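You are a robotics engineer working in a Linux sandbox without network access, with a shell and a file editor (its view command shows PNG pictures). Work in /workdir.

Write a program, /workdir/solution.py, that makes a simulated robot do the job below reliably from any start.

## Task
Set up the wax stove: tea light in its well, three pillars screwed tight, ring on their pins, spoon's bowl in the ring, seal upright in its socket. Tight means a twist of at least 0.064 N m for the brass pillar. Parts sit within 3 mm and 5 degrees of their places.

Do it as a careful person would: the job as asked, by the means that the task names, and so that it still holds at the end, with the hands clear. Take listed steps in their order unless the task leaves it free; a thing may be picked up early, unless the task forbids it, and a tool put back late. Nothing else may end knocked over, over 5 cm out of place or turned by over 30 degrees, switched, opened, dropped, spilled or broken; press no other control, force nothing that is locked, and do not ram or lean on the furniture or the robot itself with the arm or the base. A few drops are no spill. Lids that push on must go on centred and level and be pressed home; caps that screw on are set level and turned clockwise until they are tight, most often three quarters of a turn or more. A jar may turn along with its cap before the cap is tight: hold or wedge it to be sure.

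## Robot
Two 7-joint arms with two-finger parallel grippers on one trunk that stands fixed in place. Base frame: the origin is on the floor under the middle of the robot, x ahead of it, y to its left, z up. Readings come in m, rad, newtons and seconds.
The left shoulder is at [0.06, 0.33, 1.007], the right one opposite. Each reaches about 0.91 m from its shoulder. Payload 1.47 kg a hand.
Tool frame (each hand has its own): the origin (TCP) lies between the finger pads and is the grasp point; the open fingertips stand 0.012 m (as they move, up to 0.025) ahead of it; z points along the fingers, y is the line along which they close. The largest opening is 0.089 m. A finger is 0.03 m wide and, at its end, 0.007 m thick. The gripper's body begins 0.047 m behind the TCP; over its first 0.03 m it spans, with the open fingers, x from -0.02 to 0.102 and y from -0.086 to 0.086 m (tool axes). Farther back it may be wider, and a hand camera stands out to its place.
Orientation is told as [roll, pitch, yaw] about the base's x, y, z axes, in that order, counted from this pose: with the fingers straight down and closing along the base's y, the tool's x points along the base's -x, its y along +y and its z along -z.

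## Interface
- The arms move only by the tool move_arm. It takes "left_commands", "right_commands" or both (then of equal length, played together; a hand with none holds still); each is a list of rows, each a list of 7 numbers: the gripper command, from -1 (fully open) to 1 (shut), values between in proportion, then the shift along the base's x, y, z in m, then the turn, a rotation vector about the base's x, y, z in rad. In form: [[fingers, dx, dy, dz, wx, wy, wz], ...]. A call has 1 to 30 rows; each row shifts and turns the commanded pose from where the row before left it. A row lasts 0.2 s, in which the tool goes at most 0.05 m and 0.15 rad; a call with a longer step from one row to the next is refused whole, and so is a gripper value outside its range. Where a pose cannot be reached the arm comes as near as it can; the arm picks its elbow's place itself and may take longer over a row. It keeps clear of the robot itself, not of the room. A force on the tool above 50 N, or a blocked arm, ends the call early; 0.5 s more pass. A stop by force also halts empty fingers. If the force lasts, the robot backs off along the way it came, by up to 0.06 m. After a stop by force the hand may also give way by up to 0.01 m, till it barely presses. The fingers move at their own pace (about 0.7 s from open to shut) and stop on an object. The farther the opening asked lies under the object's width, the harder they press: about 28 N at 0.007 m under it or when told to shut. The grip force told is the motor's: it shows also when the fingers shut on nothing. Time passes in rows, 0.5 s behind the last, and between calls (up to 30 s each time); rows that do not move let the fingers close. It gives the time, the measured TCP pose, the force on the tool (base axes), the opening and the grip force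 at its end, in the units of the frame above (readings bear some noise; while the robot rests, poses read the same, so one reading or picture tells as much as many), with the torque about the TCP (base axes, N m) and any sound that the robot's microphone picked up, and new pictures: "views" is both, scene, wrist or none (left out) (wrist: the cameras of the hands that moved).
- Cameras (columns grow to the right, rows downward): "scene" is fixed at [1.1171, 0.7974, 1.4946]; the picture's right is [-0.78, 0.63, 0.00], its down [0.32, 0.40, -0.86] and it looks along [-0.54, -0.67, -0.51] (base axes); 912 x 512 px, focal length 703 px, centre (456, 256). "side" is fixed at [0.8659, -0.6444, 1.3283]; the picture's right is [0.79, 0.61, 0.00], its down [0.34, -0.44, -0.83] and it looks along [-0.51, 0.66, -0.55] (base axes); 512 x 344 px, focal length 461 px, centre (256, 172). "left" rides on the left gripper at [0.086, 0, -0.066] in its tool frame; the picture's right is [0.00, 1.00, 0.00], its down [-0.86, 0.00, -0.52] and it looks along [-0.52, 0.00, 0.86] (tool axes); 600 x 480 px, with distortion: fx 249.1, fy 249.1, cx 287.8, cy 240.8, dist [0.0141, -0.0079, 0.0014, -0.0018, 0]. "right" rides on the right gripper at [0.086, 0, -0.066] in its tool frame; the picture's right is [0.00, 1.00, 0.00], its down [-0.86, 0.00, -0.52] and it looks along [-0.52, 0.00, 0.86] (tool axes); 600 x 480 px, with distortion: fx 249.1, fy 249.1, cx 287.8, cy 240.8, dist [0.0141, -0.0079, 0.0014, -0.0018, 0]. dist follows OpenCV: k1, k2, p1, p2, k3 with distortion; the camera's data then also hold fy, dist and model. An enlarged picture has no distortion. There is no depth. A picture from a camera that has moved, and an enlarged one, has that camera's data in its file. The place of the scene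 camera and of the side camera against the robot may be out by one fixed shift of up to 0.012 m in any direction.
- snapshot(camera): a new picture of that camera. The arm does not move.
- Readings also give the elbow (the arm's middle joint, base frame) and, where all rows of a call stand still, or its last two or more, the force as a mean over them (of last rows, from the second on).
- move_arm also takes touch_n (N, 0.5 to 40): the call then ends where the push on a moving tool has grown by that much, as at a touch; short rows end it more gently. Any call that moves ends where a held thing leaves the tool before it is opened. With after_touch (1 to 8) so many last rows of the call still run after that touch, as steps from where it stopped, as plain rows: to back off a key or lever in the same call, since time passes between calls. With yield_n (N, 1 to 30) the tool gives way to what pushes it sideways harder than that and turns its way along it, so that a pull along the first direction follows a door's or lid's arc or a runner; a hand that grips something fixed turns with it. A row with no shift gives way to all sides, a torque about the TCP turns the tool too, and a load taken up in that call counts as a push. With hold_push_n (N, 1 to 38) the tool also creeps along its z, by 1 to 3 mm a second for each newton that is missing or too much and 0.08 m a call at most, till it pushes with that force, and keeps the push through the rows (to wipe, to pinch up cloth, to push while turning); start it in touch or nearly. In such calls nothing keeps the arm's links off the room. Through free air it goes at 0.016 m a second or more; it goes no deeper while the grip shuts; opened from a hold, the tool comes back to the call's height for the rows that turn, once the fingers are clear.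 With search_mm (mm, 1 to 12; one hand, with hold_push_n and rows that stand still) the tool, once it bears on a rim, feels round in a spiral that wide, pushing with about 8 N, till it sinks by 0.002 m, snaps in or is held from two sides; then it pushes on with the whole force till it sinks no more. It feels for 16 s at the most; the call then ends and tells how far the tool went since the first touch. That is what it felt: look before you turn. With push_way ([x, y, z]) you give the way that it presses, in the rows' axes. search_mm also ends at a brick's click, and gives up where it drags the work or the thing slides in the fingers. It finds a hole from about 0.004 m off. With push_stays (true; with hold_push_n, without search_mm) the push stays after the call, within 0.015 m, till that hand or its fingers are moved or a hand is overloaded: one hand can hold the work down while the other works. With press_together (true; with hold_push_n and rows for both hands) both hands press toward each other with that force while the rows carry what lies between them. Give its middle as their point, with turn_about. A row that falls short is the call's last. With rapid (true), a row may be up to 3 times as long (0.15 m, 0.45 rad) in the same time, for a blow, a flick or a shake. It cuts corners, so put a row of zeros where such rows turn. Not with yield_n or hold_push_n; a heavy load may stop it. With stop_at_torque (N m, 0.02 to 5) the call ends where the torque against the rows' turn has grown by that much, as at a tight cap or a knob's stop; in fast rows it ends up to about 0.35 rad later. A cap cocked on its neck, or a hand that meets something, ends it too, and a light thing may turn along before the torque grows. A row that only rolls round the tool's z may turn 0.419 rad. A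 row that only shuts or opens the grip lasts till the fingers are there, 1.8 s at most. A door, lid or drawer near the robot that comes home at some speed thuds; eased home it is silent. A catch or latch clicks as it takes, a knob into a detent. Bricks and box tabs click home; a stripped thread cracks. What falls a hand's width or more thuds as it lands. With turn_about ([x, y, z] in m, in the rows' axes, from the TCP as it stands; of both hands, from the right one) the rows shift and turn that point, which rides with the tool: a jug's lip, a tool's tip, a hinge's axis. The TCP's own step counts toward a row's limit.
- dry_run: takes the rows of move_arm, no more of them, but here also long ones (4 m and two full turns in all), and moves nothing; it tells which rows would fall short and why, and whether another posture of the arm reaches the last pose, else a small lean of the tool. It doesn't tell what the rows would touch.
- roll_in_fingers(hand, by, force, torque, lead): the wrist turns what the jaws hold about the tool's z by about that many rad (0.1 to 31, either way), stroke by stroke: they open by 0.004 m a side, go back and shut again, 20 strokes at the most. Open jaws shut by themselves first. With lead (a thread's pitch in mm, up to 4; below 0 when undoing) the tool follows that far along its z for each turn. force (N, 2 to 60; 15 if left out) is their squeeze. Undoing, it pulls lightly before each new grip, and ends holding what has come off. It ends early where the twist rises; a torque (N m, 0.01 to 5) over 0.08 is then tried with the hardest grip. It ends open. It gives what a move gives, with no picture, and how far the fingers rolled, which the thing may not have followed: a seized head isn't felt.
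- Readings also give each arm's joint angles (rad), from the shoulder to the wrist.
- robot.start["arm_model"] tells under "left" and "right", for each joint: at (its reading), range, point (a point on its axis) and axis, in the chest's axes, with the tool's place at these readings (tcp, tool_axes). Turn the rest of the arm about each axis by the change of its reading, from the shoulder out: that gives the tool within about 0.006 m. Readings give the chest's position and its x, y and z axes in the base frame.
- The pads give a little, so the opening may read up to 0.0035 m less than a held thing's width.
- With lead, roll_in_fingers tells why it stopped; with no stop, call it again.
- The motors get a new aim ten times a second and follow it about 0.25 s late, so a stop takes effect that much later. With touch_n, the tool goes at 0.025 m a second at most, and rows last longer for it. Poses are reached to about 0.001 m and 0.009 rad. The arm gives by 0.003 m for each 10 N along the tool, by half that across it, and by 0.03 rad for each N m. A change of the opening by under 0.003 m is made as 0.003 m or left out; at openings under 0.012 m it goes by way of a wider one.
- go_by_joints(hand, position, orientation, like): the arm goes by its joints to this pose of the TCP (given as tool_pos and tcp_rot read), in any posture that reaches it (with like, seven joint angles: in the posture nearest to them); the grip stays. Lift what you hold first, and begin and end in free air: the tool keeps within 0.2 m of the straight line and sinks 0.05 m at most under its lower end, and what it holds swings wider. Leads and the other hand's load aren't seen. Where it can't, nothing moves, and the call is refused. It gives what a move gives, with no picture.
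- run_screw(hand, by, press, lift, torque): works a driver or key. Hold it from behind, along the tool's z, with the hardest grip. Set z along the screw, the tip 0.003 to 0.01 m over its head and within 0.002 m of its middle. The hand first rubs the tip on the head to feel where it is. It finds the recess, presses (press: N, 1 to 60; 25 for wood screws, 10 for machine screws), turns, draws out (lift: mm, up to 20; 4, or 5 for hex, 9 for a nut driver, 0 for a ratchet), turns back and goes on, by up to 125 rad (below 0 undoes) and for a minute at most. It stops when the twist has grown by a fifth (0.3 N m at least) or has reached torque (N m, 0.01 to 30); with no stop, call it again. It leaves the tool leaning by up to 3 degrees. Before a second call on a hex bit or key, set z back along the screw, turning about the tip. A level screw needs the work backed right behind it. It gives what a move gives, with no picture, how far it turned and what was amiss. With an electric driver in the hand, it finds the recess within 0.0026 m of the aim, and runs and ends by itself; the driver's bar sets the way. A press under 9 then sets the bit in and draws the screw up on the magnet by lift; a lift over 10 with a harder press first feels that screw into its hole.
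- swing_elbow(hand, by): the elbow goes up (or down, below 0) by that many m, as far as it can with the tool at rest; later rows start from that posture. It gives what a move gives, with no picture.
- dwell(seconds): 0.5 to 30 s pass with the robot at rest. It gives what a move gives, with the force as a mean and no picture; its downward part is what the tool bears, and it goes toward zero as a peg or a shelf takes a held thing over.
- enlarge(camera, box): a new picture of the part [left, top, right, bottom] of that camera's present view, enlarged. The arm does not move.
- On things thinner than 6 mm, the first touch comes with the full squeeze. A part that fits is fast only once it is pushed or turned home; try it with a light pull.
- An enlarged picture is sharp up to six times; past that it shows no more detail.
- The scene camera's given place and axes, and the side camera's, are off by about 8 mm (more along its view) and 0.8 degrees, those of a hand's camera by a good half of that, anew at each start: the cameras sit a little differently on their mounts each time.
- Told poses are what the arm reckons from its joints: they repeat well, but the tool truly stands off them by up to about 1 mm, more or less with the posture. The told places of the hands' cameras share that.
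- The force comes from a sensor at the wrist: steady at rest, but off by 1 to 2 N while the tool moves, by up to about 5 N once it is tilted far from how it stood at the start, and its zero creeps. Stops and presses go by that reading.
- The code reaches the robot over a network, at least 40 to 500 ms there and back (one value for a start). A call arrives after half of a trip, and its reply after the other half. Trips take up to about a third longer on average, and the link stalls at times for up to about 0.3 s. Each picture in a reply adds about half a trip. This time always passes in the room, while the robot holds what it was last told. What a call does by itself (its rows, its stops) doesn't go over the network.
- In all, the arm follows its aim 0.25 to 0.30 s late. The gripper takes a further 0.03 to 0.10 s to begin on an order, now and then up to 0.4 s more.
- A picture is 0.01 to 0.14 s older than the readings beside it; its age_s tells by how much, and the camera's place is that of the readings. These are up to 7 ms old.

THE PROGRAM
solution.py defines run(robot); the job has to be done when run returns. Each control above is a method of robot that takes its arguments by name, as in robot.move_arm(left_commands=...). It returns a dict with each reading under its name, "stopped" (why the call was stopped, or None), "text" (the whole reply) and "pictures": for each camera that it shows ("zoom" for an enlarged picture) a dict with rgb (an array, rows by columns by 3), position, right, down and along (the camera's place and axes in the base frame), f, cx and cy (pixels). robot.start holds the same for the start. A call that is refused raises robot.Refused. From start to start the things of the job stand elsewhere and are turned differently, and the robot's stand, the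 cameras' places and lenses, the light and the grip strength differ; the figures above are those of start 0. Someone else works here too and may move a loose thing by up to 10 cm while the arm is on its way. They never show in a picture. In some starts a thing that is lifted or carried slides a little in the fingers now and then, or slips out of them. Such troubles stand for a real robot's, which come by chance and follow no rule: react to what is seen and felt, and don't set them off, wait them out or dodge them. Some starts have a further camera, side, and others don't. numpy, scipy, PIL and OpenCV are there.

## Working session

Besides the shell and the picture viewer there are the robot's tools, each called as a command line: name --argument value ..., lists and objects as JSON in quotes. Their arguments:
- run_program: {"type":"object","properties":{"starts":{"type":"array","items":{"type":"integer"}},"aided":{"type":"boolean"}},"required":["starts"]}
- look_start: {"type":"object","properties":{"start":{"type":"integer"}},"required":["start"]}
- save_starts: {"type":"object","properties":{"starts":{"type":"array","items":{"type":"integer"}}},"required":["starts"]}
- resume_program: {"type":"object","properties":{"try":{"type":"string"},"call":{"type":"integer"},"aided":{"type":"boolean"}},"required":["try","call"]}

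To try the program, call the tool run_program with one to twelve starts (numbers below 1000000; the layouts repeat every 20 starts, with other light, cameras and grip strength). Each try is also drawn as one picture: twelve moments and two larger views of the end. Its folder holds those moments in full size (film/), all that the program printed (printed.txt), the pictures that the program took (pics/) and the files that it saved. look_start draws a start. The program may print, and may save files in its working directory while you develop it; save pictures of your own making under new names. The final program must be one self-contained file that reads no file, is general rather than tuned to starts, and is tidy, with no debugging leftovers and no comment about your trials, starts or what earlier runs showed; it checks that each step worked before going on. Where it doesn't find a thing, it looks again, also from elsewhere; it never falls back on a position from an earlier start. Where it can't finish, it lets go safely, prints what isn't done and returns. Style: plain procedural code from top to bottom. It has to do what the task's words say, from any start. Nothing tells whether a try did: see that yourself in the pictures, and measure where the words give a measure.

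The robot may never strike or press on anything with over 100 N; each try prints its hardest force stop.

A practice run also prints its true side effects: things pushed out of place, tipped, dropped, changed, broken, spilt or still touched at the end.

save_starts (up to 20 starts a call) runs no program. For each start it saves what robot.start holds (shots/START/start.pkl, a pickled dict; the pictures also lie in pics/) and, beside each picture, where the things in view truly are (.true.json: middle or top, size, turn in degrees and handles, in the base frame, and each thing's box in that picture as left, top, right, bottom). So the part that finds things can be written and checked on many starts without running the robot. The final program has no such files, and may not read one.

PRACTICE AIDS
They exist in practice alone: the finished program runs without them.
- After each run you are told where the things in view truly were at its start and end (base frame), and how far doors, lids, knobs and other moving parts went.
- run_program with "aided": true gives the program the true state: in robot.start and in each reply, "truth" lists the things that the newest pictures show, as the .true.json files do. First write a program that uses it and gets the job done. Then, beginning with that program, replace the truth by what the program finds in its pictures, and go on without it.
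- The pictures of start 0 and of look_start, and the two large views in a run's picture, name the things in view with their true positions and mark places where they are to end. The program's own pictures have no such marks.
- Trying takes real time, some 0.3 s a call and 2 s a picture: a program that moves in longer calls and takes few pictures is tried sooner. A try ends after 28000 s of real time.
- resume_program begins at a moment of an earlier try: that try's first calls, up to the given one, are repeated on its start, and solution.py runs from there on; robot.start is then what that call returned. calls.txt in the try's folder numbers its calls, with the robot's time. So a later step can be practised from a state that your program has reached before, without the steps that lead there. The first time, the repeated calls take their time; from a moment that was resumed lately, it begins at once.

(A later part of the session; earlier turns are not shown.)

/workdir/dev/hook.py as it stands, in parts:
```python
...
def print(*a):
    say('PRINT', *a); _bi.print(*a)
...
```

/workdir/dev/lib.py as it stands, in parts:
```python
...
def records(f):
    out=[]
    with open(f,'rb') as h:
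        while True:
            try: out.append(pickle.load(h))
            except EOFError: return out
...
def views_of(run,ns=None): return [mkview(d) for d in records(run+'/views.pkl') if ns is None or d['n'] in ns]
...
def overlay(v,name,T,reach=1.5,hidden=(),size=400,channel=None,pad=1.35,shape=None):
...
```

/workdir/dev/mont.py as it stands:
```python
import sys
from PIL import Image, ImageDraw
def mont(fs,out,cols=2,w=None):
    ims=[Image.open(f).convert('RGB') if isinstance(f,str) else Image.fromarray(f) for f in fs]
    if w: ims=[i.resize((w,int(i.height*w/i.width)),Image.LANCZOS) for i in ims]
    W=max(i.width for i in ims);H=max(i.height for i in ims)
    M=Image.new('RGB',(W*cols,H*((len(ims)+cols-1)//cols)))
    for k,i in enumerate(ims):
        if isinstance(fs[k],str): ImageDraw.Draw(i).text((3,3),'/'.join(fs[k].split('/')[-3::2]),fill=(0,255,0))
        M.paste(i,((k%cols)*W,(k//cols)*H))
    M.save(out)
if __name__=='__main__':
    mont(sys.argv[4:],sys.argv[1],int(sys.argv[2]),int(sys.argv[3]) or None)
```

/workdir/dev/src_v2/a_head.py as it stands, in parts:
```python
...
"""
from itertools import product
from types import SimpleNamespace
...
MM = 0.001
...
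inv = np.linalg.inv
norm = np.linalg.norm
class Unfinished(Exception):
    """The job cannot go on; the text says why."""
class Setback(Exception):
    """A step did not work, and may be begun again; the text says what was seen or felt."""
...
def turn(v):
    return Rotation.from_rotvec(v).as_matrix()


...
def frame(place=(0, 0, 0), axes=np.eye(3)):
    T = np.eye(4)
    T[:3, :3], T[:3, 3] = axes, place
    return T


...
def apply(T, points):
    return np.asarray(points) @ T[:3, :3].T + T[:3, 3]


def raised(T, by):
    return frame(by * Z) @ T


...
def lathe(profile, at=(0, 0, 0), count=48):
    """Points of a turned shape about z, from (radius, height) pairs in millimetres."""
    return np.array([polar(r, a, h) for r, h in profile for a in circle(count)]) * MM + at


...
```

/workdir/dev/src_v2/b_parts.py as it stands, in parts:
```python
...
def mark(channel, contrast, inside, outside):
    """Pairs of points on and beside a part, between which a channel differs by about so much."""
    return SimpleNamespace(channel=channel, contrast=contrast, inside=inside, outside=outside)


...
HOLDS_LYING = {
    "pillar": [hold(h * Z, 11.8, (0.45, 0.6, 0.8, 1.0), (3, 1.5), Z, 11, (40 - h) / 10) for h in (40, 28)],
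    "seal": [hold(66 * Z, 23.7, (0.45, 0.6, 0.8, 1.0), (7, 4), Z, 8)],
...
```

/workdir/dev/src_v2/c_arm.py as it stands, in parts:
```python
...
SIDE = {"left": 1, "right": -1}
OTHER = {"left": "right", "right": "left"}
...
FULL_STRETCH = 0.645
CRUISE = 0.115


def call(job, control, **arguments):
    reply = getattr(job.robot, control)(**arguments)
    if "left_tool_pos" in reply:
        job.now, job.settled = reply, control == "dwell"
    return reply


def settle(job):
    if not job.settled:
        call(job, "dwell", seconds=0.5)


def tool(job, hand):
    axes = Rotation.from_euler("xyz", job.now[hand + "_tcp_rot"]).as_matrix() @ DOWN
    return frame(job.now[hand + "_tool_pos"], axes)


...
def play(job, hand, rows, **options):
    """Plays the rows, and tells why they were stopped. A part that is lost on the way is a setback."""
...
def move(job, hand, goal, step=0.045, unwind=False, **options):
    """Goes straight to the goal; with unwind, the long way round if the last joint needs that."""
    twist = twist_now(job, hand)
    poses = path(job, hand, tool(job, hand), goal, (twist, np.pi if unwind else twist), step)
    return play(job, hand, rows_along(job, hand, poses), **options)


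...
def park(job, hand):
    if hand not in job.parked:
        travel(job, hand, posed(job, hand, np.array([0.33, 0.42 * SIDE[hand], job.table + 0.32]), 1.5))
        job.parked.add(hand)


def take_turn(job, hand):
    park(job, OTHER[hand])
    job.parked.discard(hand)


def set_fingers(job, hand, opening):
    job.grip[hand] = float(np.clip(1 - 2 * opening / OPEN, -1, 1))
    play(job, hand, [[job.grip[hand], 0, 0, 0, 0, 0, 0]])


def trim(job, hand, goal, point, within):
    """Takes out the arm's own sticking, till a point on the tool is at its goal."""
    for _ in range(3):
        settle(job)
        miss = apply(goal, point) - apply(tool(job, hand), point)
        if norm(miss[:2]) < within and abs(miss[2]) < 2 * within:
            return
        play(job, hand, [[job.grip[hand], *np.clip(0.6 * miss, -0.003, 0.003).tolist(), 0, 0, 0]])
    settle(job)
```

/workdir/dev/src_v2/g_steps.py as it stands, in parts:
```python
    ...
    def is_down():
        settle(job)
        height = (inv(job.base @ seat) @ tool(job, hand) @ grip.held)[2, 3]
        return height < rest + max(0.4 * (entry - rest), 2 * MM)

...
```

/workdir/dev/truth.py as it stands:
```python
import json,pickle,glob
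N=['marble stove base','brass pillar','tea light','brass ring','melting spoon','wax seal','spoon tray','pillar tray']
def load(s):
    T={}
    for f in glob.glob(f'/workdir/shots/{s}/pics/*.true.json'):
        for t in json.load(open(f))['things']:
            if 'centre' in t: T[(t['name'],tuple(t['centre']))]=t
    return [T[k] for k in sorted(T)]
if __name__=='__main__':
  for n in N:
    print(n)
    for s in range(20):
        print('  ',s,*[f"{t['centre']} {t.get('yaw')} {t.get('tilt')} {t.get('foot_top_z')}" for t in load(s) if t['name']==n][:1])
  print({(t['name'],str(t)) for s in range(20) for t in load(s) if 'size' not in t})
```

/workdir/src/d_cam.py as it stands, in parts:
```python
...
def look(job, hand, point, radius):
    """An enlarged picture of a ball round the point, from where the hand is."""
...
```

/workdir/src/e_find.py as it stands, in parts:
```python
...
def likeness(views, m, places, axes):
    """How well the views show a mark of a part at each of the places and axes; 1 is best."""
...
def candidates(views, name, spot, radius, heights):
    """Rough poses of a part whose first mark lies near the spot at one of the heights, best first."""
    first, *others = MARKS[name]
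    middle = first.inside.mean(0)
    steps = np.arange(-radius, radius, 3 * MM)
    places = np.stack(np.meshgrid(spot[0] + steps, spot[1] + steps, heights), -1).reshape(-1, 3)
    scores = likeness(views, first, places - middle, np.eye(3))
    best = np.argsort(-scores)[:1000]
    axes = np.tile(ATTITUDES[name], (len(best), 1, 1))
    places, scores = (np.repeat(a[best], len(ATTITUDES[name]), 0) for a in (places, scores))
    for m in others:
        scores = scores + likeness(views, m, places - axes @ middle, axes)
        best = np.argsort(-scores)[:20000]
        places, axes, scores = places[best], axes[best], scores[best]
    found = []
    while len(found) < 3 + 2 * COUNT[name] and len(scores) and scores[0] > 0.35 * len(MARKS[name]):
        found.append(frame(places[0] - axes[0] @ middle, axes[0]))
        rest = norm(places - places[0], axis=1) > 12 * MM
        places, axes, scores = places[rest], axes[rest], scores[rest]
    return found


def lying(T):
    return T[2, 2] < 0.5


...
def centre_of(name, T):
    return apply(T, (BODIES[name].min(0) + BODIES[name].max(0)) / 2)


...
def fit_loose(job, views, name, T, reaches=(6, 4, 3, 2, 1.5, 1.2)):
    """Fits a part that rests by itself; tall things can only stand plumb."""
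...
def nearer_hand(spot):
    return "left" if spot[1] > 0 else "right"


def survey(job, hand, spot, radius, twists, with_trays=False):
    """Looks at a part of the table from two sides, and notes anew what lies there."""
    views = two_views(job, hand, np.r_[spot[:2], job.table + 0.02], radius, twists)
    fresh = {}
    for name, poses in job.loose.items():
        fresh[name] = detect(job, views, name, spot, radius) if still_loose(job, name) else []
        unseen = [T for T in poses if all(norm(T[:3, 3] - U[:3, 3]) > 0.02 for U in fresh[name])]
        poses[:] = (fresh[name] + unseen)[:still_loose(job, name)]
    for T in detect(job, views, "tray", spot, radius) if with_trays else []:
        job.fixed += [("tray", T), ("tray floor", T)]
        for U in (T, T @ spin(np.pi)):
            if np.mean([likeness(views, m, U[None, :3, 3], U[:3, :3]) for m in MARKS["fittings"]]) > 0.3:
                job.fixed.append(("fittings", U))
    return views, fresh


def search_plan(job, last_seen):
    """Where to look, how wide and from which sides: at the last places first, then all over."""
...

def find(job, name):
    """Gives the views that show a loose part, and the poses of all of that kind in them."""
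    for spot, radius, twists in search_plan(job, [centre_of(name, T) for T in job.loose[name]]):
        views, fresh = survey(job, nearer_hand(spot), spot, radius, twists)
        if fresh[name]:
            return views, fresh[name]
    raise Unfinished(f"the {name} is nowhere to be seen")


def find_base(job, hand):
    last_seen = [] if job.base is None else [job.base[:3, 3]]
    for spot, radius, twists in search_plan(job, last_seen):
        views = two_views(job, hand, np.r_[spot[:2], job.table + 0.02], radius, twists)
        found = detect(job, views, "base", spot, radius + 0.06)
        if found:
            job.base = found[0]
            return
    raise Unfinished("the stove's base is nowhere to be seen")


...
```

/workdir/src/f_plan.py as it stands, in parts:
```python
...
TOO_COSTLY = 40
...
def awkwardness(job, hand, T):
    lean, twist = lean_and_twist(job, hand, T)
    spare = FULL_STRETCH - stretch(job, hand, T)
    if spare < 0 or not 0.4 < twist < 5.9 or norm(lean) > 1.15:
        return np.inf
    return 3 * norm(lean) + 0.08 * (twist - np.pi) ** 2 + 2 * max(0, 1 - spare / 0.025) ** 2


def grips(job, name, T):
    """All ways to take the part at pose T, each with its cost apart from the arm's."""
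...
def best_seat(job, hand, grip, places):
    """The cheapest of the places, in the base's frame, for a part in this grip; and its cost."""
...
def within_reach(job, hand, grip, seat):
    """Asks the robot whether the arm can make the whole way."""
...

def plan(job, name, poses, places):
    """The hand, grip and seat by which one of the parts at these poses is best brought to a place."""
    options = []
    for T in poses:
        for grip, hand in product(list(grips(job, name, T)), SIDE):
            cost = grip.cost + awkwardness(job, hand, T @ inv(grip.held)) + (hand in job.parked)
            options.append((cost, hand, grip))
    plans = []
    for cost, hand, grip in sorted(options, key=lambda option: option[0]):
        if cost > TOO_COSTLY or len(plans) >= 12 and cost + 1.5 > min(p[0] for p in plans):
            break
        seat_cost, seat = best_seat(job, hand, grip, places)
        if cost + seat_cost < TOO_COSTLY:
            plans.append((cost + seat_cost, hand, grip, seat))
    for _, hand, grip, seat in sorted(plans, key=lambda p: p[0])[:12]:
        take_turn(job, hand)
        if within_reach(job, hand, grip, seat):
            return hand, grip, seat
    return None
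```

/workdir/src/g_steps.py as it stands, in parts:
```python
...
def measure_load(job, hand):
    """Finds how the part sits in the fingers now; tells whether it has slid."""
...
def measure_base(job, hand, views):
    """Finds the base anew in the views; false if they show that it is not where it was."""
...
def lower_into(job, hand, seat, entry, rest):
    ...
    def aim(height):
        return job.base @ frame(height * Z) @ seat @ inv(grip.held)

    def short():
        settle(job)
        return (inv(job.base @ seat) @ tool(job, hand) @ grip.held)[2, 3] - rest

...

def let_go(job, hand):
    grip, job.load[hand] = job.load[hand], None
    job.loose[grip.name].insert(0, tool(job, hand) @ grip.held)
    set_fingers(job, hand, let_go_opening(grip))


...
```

resume_program --try "011_start45" --call 317 --aided true

```text
start 45: the program ran to its end; ended at 891 s after 32 calls; force stops 0; side effects: none; picture: runs/012_start45/film.png
truly, at the start (base frame, m): marble stove base middle [0.576, 0.025, 0.774], turned -15.0 degrees; tea light middle [0.689, 0.284, 0.768], turned 172.0 degrees; brass ring middle [0.583, -0.155, 0.783], turned -80.0 degrees; melting spoon middle [0.528, -0.331, 0.776], turned -89.0 degrees; wax seal middle [0.6, -0.344, 0.801], turned -151.0 degrees; brass pillar middle [0.599, 0.289, 0.796], turned -82.0 degrees; brass pillar middle [0.607, 0.234, 0.796], turned -82.0 degrees; brass pillar middle [0.614, 0.18, 0.796], turned -82.0 degrees; spoon tray middle [0.563, -0.199, 0.772], turned -80.0 degrees; brush cap middle [0.75, -0.307, 0.768], turned 10.0 degrees; mixing saucer middle [0.775, -0.44, 0.768], turned -90.0 degrees; chipboard gift tag middle [0.76, 0.635, 0.761], turned -82.0 degrees; sponge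 middle [0.76, -0.57, 0.776]; blank white card middle [0.79, 0.765, 0.76], its own corners [[0.717, 0.815, 0.76], [0.723, 0.707, 0.76], [0.863, 0.715, 0.76], [0.857, 0.822, 0.76]], 100% lying open; water brush middle [0.812, -0.078, 0.769], turned -89.0 degrees; scrap paper middle [0.891, -0.242, 0.763], its own corners [[0.79, -0.163, 0.763], [0.777, -0.302, 0.763], [0.992, -0.321, 0.763], [1.005, -0.182, 0.763]], 100% lying open
truly, at the end (base frame, m): marble stove base middle [0.575, 0.026, 0.774], turned -15.0 degrees; tea light middle [0.535, 0.037, 0.784], turned 174.0 degrees; brass ring middle [0.535, 0.036, 0.835], turned -15.0 degrees; melting spoon middle [0.5, 0.061, 0.837], turned 145.0 degrees; wax seal middle [0.6, -0.344, 0.801], turned -151.0 degrees; brass pillar middle [0.542, 0.065, 0.81], turned -108.0 degrees; brass pillar middle [0.555, 0.016, 0.81], turned -47.0 degrees; brass pillar middle [0.506, 0.029, 0.81], turned -35.0 degrees; pillar tray middle [0.571, 0.23, 0.767], turned -82.0 degrees; spoon tray middle [0.563, -0.199, 0.772], turned -80.0 degrees
truly, parts that move: heat tool switch slides from 0 (shut) to 12 (open) mm: 0 at the start, 0 to 0 on the way, 0 at the end
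The wax stove is set up.
```

```bash
cd /workdir && cut -c1-170 runs/012_start45/dbg.txt | grep -v "mv[0-9]" | head -60
```

```text
 761.2 [3.065, -1.162, -1.606, 1.211, -1.176, 1.682, -0.698] [0.333, -0.2981, 1.1222] [-0.059, -0.672, -0.178, 2.292, -0.108, 1.515, -1.513]
 764.4 [1.429, -1.414, -0.663, 2.18, -0.817, 2.145, -0.539] [0.0521, -0.615, 1.094] [-0.059, -0.672, -0.18, 2.292, -0.108, 1.515, -1.513]
 766.5 #320 go_by_joints r position=[0.3302, -0.4197, 1.0799] orientation=[0.005, 0.005, -1.824] like=[1.0, -0.3, 0, 2, 0, 1.3, -1.8] [ 330.2 -419.7 1079.1] F [-0.2, 1.1,
 766.5 [0.403, -0.782, -0.468, 2.283, -0.318, 1.576, -1.267] [-0.0902, -0.4202, 1.2479] [-0.059, -0.672, -0.18, 2.292, -0.11, 1.515, -1.513]
 767.9 [0.405, -0.785, -0.468, 2.285, -0.318, 1.574, -1.265] [-0.0899, -0.4201, 1.247] [-0.059, -0.672, -0.18, 2.292, -0.11, 1.515, -1.513]
 770.7 -0.3 0.6
 770.7 [0.86, 0.18, -0.834, 2.03, 0.152, 1.0, -2.651] [0.1462, -0.289, 1.289] [-0.059, -0.672, -0.178, 2.292, -0.11, 1.515, -1.513]
 775.1 -0.3 3
 775.1 [1.18, 0.305, -1.201, 2.021, 0.326, 1.037, -0.372] [0.146, -0.2501, 1.281] [-0.059, -0.672, -0.18, 2.292, -0.11, 1.517, -1.513]
 779.5 -0.3 5.5
 779.5 [1.342, 0.784, -1.564, 1.976, 0.822, 1.283, 1.778] [0.1581, -0.1401, 1.214] [-0.059, -0.672, -0.18, 2.292, -0.11, 1.515, -1.513]
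 788.7 -0.1 0.6
 788.7 [0.976, 0.328, -0.602, 1.824, 0.213, 1.052, -2.69] [0.16, -0.235, 1.2709] [-0.059, -0.672, -0.18, 2.292, -0.11, 1.515, -1.513]
 793.1 -0.1 3
 793.1 [1.297, 0.468, -1.0, 1.808, 0.433, 1.108, -0.431] [0.1449, -0.1909, 1.256] [-0.059, -0.672, -0.18, 2.292, -0.11, 1.517, -1.513]
 797.5 -0.1 5.5
 797.5 [1.513, 0.827, -1.419, 1.772, 0.846, 1.321, 1.815] [0.125, -0.1119, 1.1991] [-0.059, -0.672, -0.18, 2.292, -0.11, 1.515, -1.513]
 806.9 0.1 0.6
 806.9 [0.932, 0.717, -0.335, 1.189, 0.227, 1.271, -2.651] [0.2109, -0.1562, 1.1949] [-0.059, -0.672, -0.18, 2.292, -0.11, 1.515, -1.513]
 811.3 0.1 3
 811.3 [1.164, 0.812, -0.747, 1.182, 0.529, 1.337, -0.396] [0.187, -0.124, 1.1811] [-0.058, -0.672, -0.18, 2.292, -0.11, 1.517, -1.513]
 815.7 0.1 5.5
 815.7 [1.307, 0.974, -1.107, 1.15, 0.833, 1.463, 1.979] [0.172, -0.0949, 1.152] [-0.058, -0.672, -0.18, 2.292, -0.11, 1.517, -1.513]
 823.4 -0.3 0.6
 823.4 [0.84, 0.168, -0.812, 2.04, 0.147, 0.986, -2.651] [0.1449, -0.2921, 1.29] [-0.058, -0.672, -0.18, 2.292, -0.11, 1.517, -1.513]
 827.9 -0.3 3
 827.9 [1.196, 0.318, -1.222, 2.026, 0.344, 1.031, -0.394] [0.146, -0.2469, 1.2801] [-0.058, -0.672, -0.18, 2.292, -0.11, 1.517, -1.513]
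 832.5 -0.3 5.5
 832.5 [1.346, 0.798, -1.569, 1.983, 0.834, 1.279, 1.778] [0.1581, -0.1371, 1.2119] [-0.058, -0.672, -0.18, 2.292, -0.11, 1.517, -1.513]
 842.3 0.1 0.6
 842.3 [0.955, 0.71, -0.37, 1.21, 0.25, 1.258, -2.67] [0.2071, -0.1552, 1.1969] [-0.058, -0.672, -0.18, 2.292, -0.11, 1.515, -1.511]
 846.7 0.1 3
 846.7 [1.166, 0.812, -0.745, 1.18, 0.522, 1.34, -0.396] [0.1868, -0.1242, 1.181] [-0.058, -0.672, -0.18, 2.292, -0.11, 1.517, -1.513]
 851.1 0.1 5.5
 851.1 [1.309, 0.974, -1.11, 1.147, 0.834, 1.466, 1.984] [0.172, -0.0951, 1.152] [-0.058, -0.672, -0.18, 2.292, -0.11, 1.517, -1.511]
 858.9 -0.3 0.6
 858.9 [0.864, 0.173, -0.84, 2.035, 0.157, 0.998, -2.66] [0.1449, -0.291, 1.2902] [-0.058, -0.672, -0.18, 2.292, -0.11, 1.517, -1.511]
 863.2 -0.3 3
 863.2 [1.197, 0.307, -1.223, 2.028, 0.342, 1.03, -0.394] [0.1451, -0.2501, 1.2809] [-0.058, -0.672, -0.18, 2.292, -0.11, 1.517, -1.511]
 867.6 -0.3 5.5
 867.6 [1.344, 0.801, -1.576, 1.983, 0.85, 1.29, 1.765] [0.159, -0.137, 1.2109] [-0.058, -0.672, -0.18, 2.292, -0.11, 1.517, -1.511]
 877.2 0.1 0.6
 877.2 [0.951, 0.712, -0.363, 1.204, 0.243, 1.265, -2.67] [0.2079, -0.1549, 1.1968] [-0.058, -0.672, -0.18, 2.292, -0.11, 1.515, -1.511]
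 881.6 0.1 3
 881.6 [1.182, 0.822, -0.777, 1.182, 0.552, 1.34, -0.407] [0.185, -0.1217, 1.179] [-0.058, -0.672, -0.18, 2.292, -0.11, 1.517, -1.511]
 886.0 0.1 5.5
 886.0 [1.309, 0.974, -1.107, 1.154, 0.836, 1.459, 1.988] [0.172, -0.095, 1.1519] [-0.058, -0.672, -0.18, 2.292, -0.11, 1.517, -1.511]
 891.1 PRINT The wax stove is set up.
```

```bash
cd /workdir && cat > /tmp/a.py <<'E'
exec(open('dev/lib.py').read())
job=SimpleNamespace(done=[],base=None)
FLIP=frame(56.6*MM*Z,turn(np.pi*X))
ims=[]
for run in ['011_start42','011_start43','011_start48']:
    F=[f for f in records('runs/%s/fits.pkl'%run) if f['name']=='pillar' and lying(f['T']) and f['kind']==0]
    for f in F:
        V=views_of('runs/'+run,f['views'])
        out=[fit_loose(job,V,'pillar',f['T']@U,(3,3,2,1.5,1,.6)) for U in (np.eye(4),FLIP)]
        m=mark("yellow",.25,lathe([(4.5,2.5)],count=12),lathe([(4.8,54.5)],count=12))
        print(run,f['views'],['%.2f %.2f %s'%(q,likeness(V,m,T[None,:3,3],T[:3,:3])[0],(centre_of('pillar',T)*1e3).round(1)) for T,q in out])
        if len(V)==1 and len(ims)<8: ims+=[overlay(V[0],'pillar',T,size=300) for T,q in out]
        if len(V)==3:
            V=V[:2]; out=[fit_loose(job,V,'pillar',f['T']@U) for U in (np.eye(4),FLIP)]
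            print('   wide',['%.2f %.2f %s'%(q,likeness(V,m,T[None,:3,3],T[:3,:3])[0],(centre_of('pillar',T)*1e3).round(1)) for T,q in out])
from PIL import Image
Image.fromarray(np.vstack([np.hstack(ims[:4]),np.hstack(ims[4:])])).save('/tmp/o.png')
E
python3 /tmp/a.py
```

```text
011_start42 [293] ['0.67 -0.39 [539.2 326.4 770.7]', '0.93 0.61 [539.3 326.  772.4]']
011_start42 [285, 288, 293] ['0.60 -0.42 [539.2 327.9 773.6]', '0.79 0.84 [539.2 326.3 774.3]']
   wide ['0.63 -0.43 [538.6 327.9 772.5]', '0.66 0.91 [538.8 326.4 773.8]']
011_start42 [298] ['0.63 -0.69 [538.8 327.2 770.7]', '0.84 0.86 [538.8 326.  771.6]']
011_start42 [285, 288, 293, 298] ['0.62 -0.40 [539.1 326.9 773.8]', '0.83 0.84 [539.1 326.2 773.8]']
011_start43 [266] ['1.00 0.25 [585.9 446.1 781. ]', '0.94 0.83 [581.4 444.5 781. ]']
011_start43 [258, 261, 266] ['0.92 0.63 [584.8 445.7 779.5]', '0.86 0.82 [579.3 443.6 778.3]']
   wide ['0.91 0.76 [584.7 445.5 779.7]', '0.78 0.84 [579.4 443.5 778.4]']
011_start43 [269] ['0.75 -0.54 [586.5 446.3 780.5]', '0.77 0.79 [582.  444.7 779.7]']
011_start43 [258, 261, 266, 269] ['0.88 0.34 [584.8 445.7 779.6]', '0.82 0.81 [579.3 443.7 778.3]']
011_start48 [342] ['0.99 0.54 [622.7 230.9 772. ]', '0.69 -0.29 [622.8 230.3 770.8]']
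011_start48 [334, 337, 342] ['0.92 0.61 [622.7 230.9 772.2]', '0.65 -0.36 [622.8 230.4 772.2]']
   wide ['0.82 0.62 [622.8 230.3 772.9]', '0.69 0.77 [623.8 226.4 772.7]']
011_start48 [347] ['0.92 0.61 [622.6 230.9 772.3]', '0.54 -0.31 [622.9 230.2 770.4]']
011_start48 [334, 337, 342, 347] ['0.92 0.60 [622.7 230.9 772.1]', '0.65 -0.38 [622.8 230.4 772.3]']
```

View /tmp/o.png

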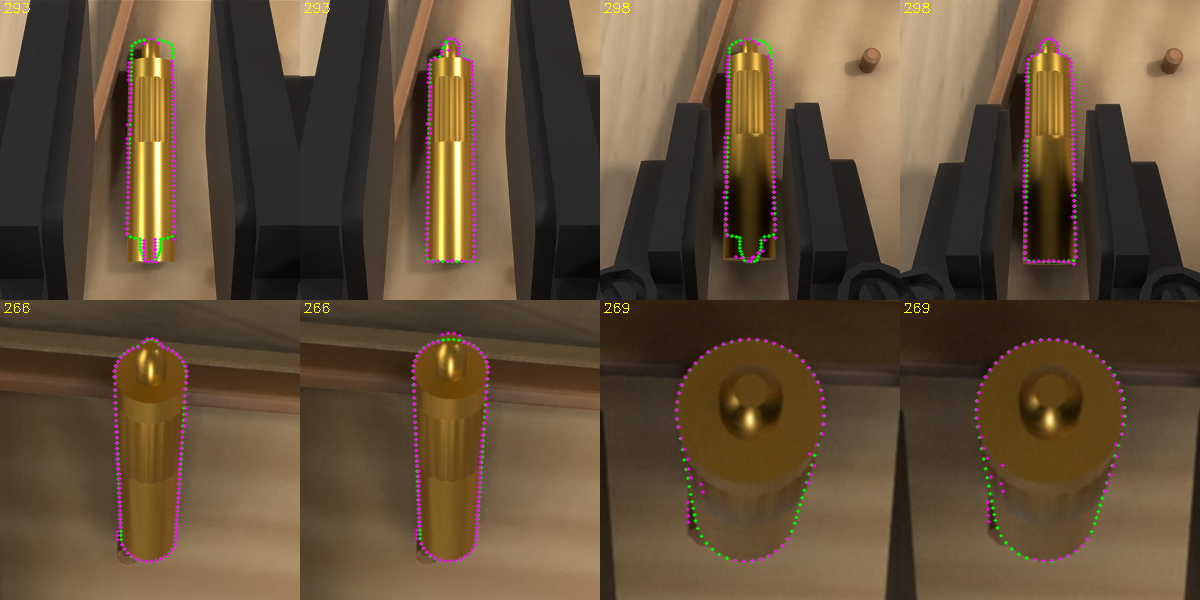

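```bash
cd /workdir && python3 - <<'E'
def sub(f,a,b):
    s=open(f).read(); assert s.count(a)==1,(f,a,s.count(a)); open(f,'w').write(s.replace(a,b))
def between(f,a,b,new):
    s=open(f).read(); i=s.index(a); j=s.index(b,i) if b else len(s); open(f,'w').write(s[:i]+new+s[j:])
e='src/e_find.py'
sub(e,'''        places, axes, scores = places[rest], axes[rest], scores[rest]
    return found
''','''        places, axes, scores = places[rest], axes[rest], scores[rest]
    end_for_end = frame(2 * centre_of(name, np.eye(4)), turn(np.pi * X))
    return found + [T @ end_for_end for T in found if lying(T)]
''')
sub(e,'''        unseen = [T for T in poses if all(norm(T[:3, 3] - U[:3, 3]) > 0.02 for U in fresh[name])]
''','''        unseen = [T for T in poses
                  if all(norm(centre_of(name, T) - centre_of(name, U)) > 0.02 for U in fresh[name])]
''')
between(e,'def find(job','def find_base','''def find(job, name):
    """Gives views that show a loose part, and the poses of those of its kind that are easiest to take."""
    for spot, radius, twists in search_plan(job, [centre_of(name, T) for T in job.loose[name]]):
        views, fresh = survey(job, nearer_hand(spot), spot, radius, twists)
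        standing = [T for T in fresh[name] if not lying(T)]
        if fresh[name] and not standing:  # only a close look tells the ends of a lying part apart
            views, fresh = survey(job, nearer_hand(spot), centre_of(name, fresh[name][0]), 0.05, twists)
        if fresh[name]:
            return views, standing or fresh[name]
    raise Unfinished(f"the {name} is nowhere to be seen")


''')
c='src/c_arm.py'
between(c,'def take_turn','def set_fingers','''def take_turn(job, hand):
    """Clears the other arm out of the way, and unwinds this one if its upper joints near their stops."""
    park(job, OTHER[hand])
    joints = job.now[hand + "_joint angles"]
    if not job.load[hand] and max(abs(joints[0]), abs(joints[2])) > 2.1:
        park(job, hand)
        with suppress(job.robot.Refused):
            call(job, "go_by_joints", hand=hand, position=list(job.now[hand + "_tool_pos"]),
                 orientation=list(job.now[hand + "_tcp_rot"]), like=EASY_POSTURE)
    job.parked.discard(hand)


''')
sub(c,'CRUISE = 0.115\n','CRUISE = 0.115\nEASY_POSTURE = [0.3, -0.7, -0.3, 2.3, -0.2, 1.5, -1.4]\n')
sub('src/a_head.py','from itertools','from contextlib import suppress\nfrom itertools')
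between(c,'def trim',None,'''def trim(job, hand, goal, point, within):
    """Takes out the arm's own sticking, till a point on the tool is at its goal."""
    for tries in range(4):
        settle(job)
        miss = apply(goal, point) - apply(tool(job, hand), point)
        if norm(miss) > 5 * MM:
            raise Setback(f"the {hand} arm did not get where it should")
        if tries == 3 or norm(miss[:2]) < within and abs(miss[2]) < 2 * within:
            return
        play(job, hand, [[job.grip[hand], *(0.6 * miss).tolist(), 0, 0, 0]])


''')
between('src/f_plan.py','def plan(',None,'''def best_plans(job, hand, choices, places):
    """The few cheapest ways for one hand to bring a part to a place: cost, hand, grip and seat."""
    options = [(grip.cost + awkwardness(job, hand, grip.source @ inv(grip.held)) + (hand in job.parked), grip)
               for grip in choices]
    plans = []
    for cost, grip in sorted(options, key=lambda option: option[0]):
        if cost > TOO_COSTLY or len(plans) >= 8 and cost + 1.5 > min(p[0] for p in plans):
            break
        seat_cost, seat = best_seat(job, hand, grip, places)
        if cost + seat_cost < TOO_COSTLY:
            plans.append((cost + seat_cost, hand, grip, seat))
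    return sorted(plans, key=lambda p: p[0])[:8]


def plan(job, name, poses, places):
    """The hand, grip and seat by which one of the parts at these poses is best brought to a place."""
    choices = [grip for T in poses for grip in grips(job, name, T)]
    plans = [p for hand in SIDE for p in best_plans(job, hand, choices, places)]
    for _, hand, grip, seat in sorted(plans, key=lambda p: p[0]):
        take_turn(job, hand)
        if within_reach(job, hand, grip, seat):
            return hand, grip, seat
    return None


''')
sub('src/b_parts.py','(40 - h) / 10) for h in (40, 28)]','(40 - h) / 10) for h in (40, 28, 16)]')
g='src/g_steps.py'
between(g,'    def short():','def let_go(','''    def is_down(lowest):
        settle(job)
        x, y, z = (inv(job.base @ seat) @ tool(job, hand) @ grip.held)[:3, 3]
        return lowest < z - rest < slack and np.hypot(x, y) < 7 * MM

    for attempt in range(3):
        if move(job, hand, aim(entry + 8 * MM), 0.01, touch_n=3):
            move(job, hand, raised(tool(job, hand), 8 * MM))
        measure_load(job, hand)
        if not measure_base(job, hand, [look(job, hand, apply(job.base, seat[:3, 3] / 2), 0.085)]):
            return False
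        move(job, hand, aim(entry + 4 * MM), 0.01, touch_n=3)
        trim(job, hand, aim(entry + 4 * MM), grip.held[:3, 3], 0.5 * MM)
        if move(job, hand, raised(tool(job, hand), rest - entry - 9 * MM), 0.002, touch_n=3):
            if is_down(-6 * MM):
                return True
            if entry and grip.name != "spoon":
                play(job, hand, [[job.grip[hand], 0, 0, 0, 0, 0, 0]] * 3, hold_push_n=5,
                     search_mm=3 + attempt, push_way=(-job.base[:3, 2]).tolist())
        measure_load(job, hand)  # a part may give way in the fingers before its seat is felt
        if is_down(-3 * MM):
            return True
        move(job, hand, raised(tool(job, hand), entry - rest))
    return False


''')
E
sed -n '/^def lower_into/,/^def let_go/p' src/g_steps.py; dev/build.sh; python3 dev/t2.py 4 2 2>&1 | cut -c1-400
```

```text
def lower_into(job, hand, seat, entry, rest):
    """Lowers the load into a seat that is entry deep; tells whether it bears there, rest high."""
    grip = job.load[hand]
    slack = max(0.5 * (entry - rest), 2 * MM)

    def aim(height):
        return job.base @ frame(height * Z) @ seat @ inv(grip.held)

    def is_down(lowest):
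        settle(job)
        x, y, z = (inv(job.base @ seat) @ tool(job, hand) @ grip.held)[:3, 3]
        return lowest < z - rest < slack and np.hypot(x, y) < 7 * MM

    for attempt in range(3):
        if move(job, hand, aim(entry + 8 * MM), 0.01, touch_n=3):
            move(job, hand, raised(tool(job, hand), 8 * MM))
        measure_load(job, hand)
        if not measure_base(job, hand, [look(job, hand, apply(job.base, seat[:3, 3] / 2), 0.085)]):
            return False
        move(job, hand, aim(entry + 4 * MM), 0.01, touch_n=3)
        trim(job, hand, aim(entry + 4 * MM), grip.held[:3, 3], 0.5 * MM)
        if move(job, hand, raised(tool(job, hand), rest - entry - 9 * MM), 0.002, touch_n=3):
            if is_down(-6 * MM):
                return True
            if entry and grip.name != "spoon":
                play(job, hand, [[job.grip[hand], 0, 0, 0, 0, 0, 0]] * 3, hold_push_n=5,
                     search_mm=3 + attempt, push_way=(-job.base[:3, 2]).tolist())
        measure_load(job, hand)  # a part may give way in the fingers before its seat is felt
        if is_down(-3 * MM):
            return True
        move(job, hand, raised(tool(job, hand), entry - rest))
    return False


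def let_go(job, hand):
1430 solution.py
4 tea l 1s c1 l0.0/0.0 t2.8/2.4 | pil l 1s c0 l0.0/0.0 t4.1/3.1 | pil l 1s c0 l0.0/0.0 t4.2/3.2 | pil l 0s c0 l0.0/0.0 t3.3/3.4 | rin r 0s c1 l0.0/0.0 t3.5/3.8 | spo r 0s c8 l0.0/0.1 t5.4/2.3 | sea r 0s c0 l0.0/0.0 t3.1/3.0
2 tea l 1s c4 l0.0/0.0 t3.2/2.3 | pil l 1s c0 l0.0/0.0 t4.2/3.1 | pil l 1s c0 l0.0/0.0 t4.1/3.2 | pil l 0s c0 l0.0/0.0 t3.2/3.2 | rin l 0s c1 l0.0/0.0 t3.8/3.4 | spo l 0s c8 l0.0/0.1 t2.4/3.7 | sea r 0s c0 l0.0/0.0 t3.2/3.3
```

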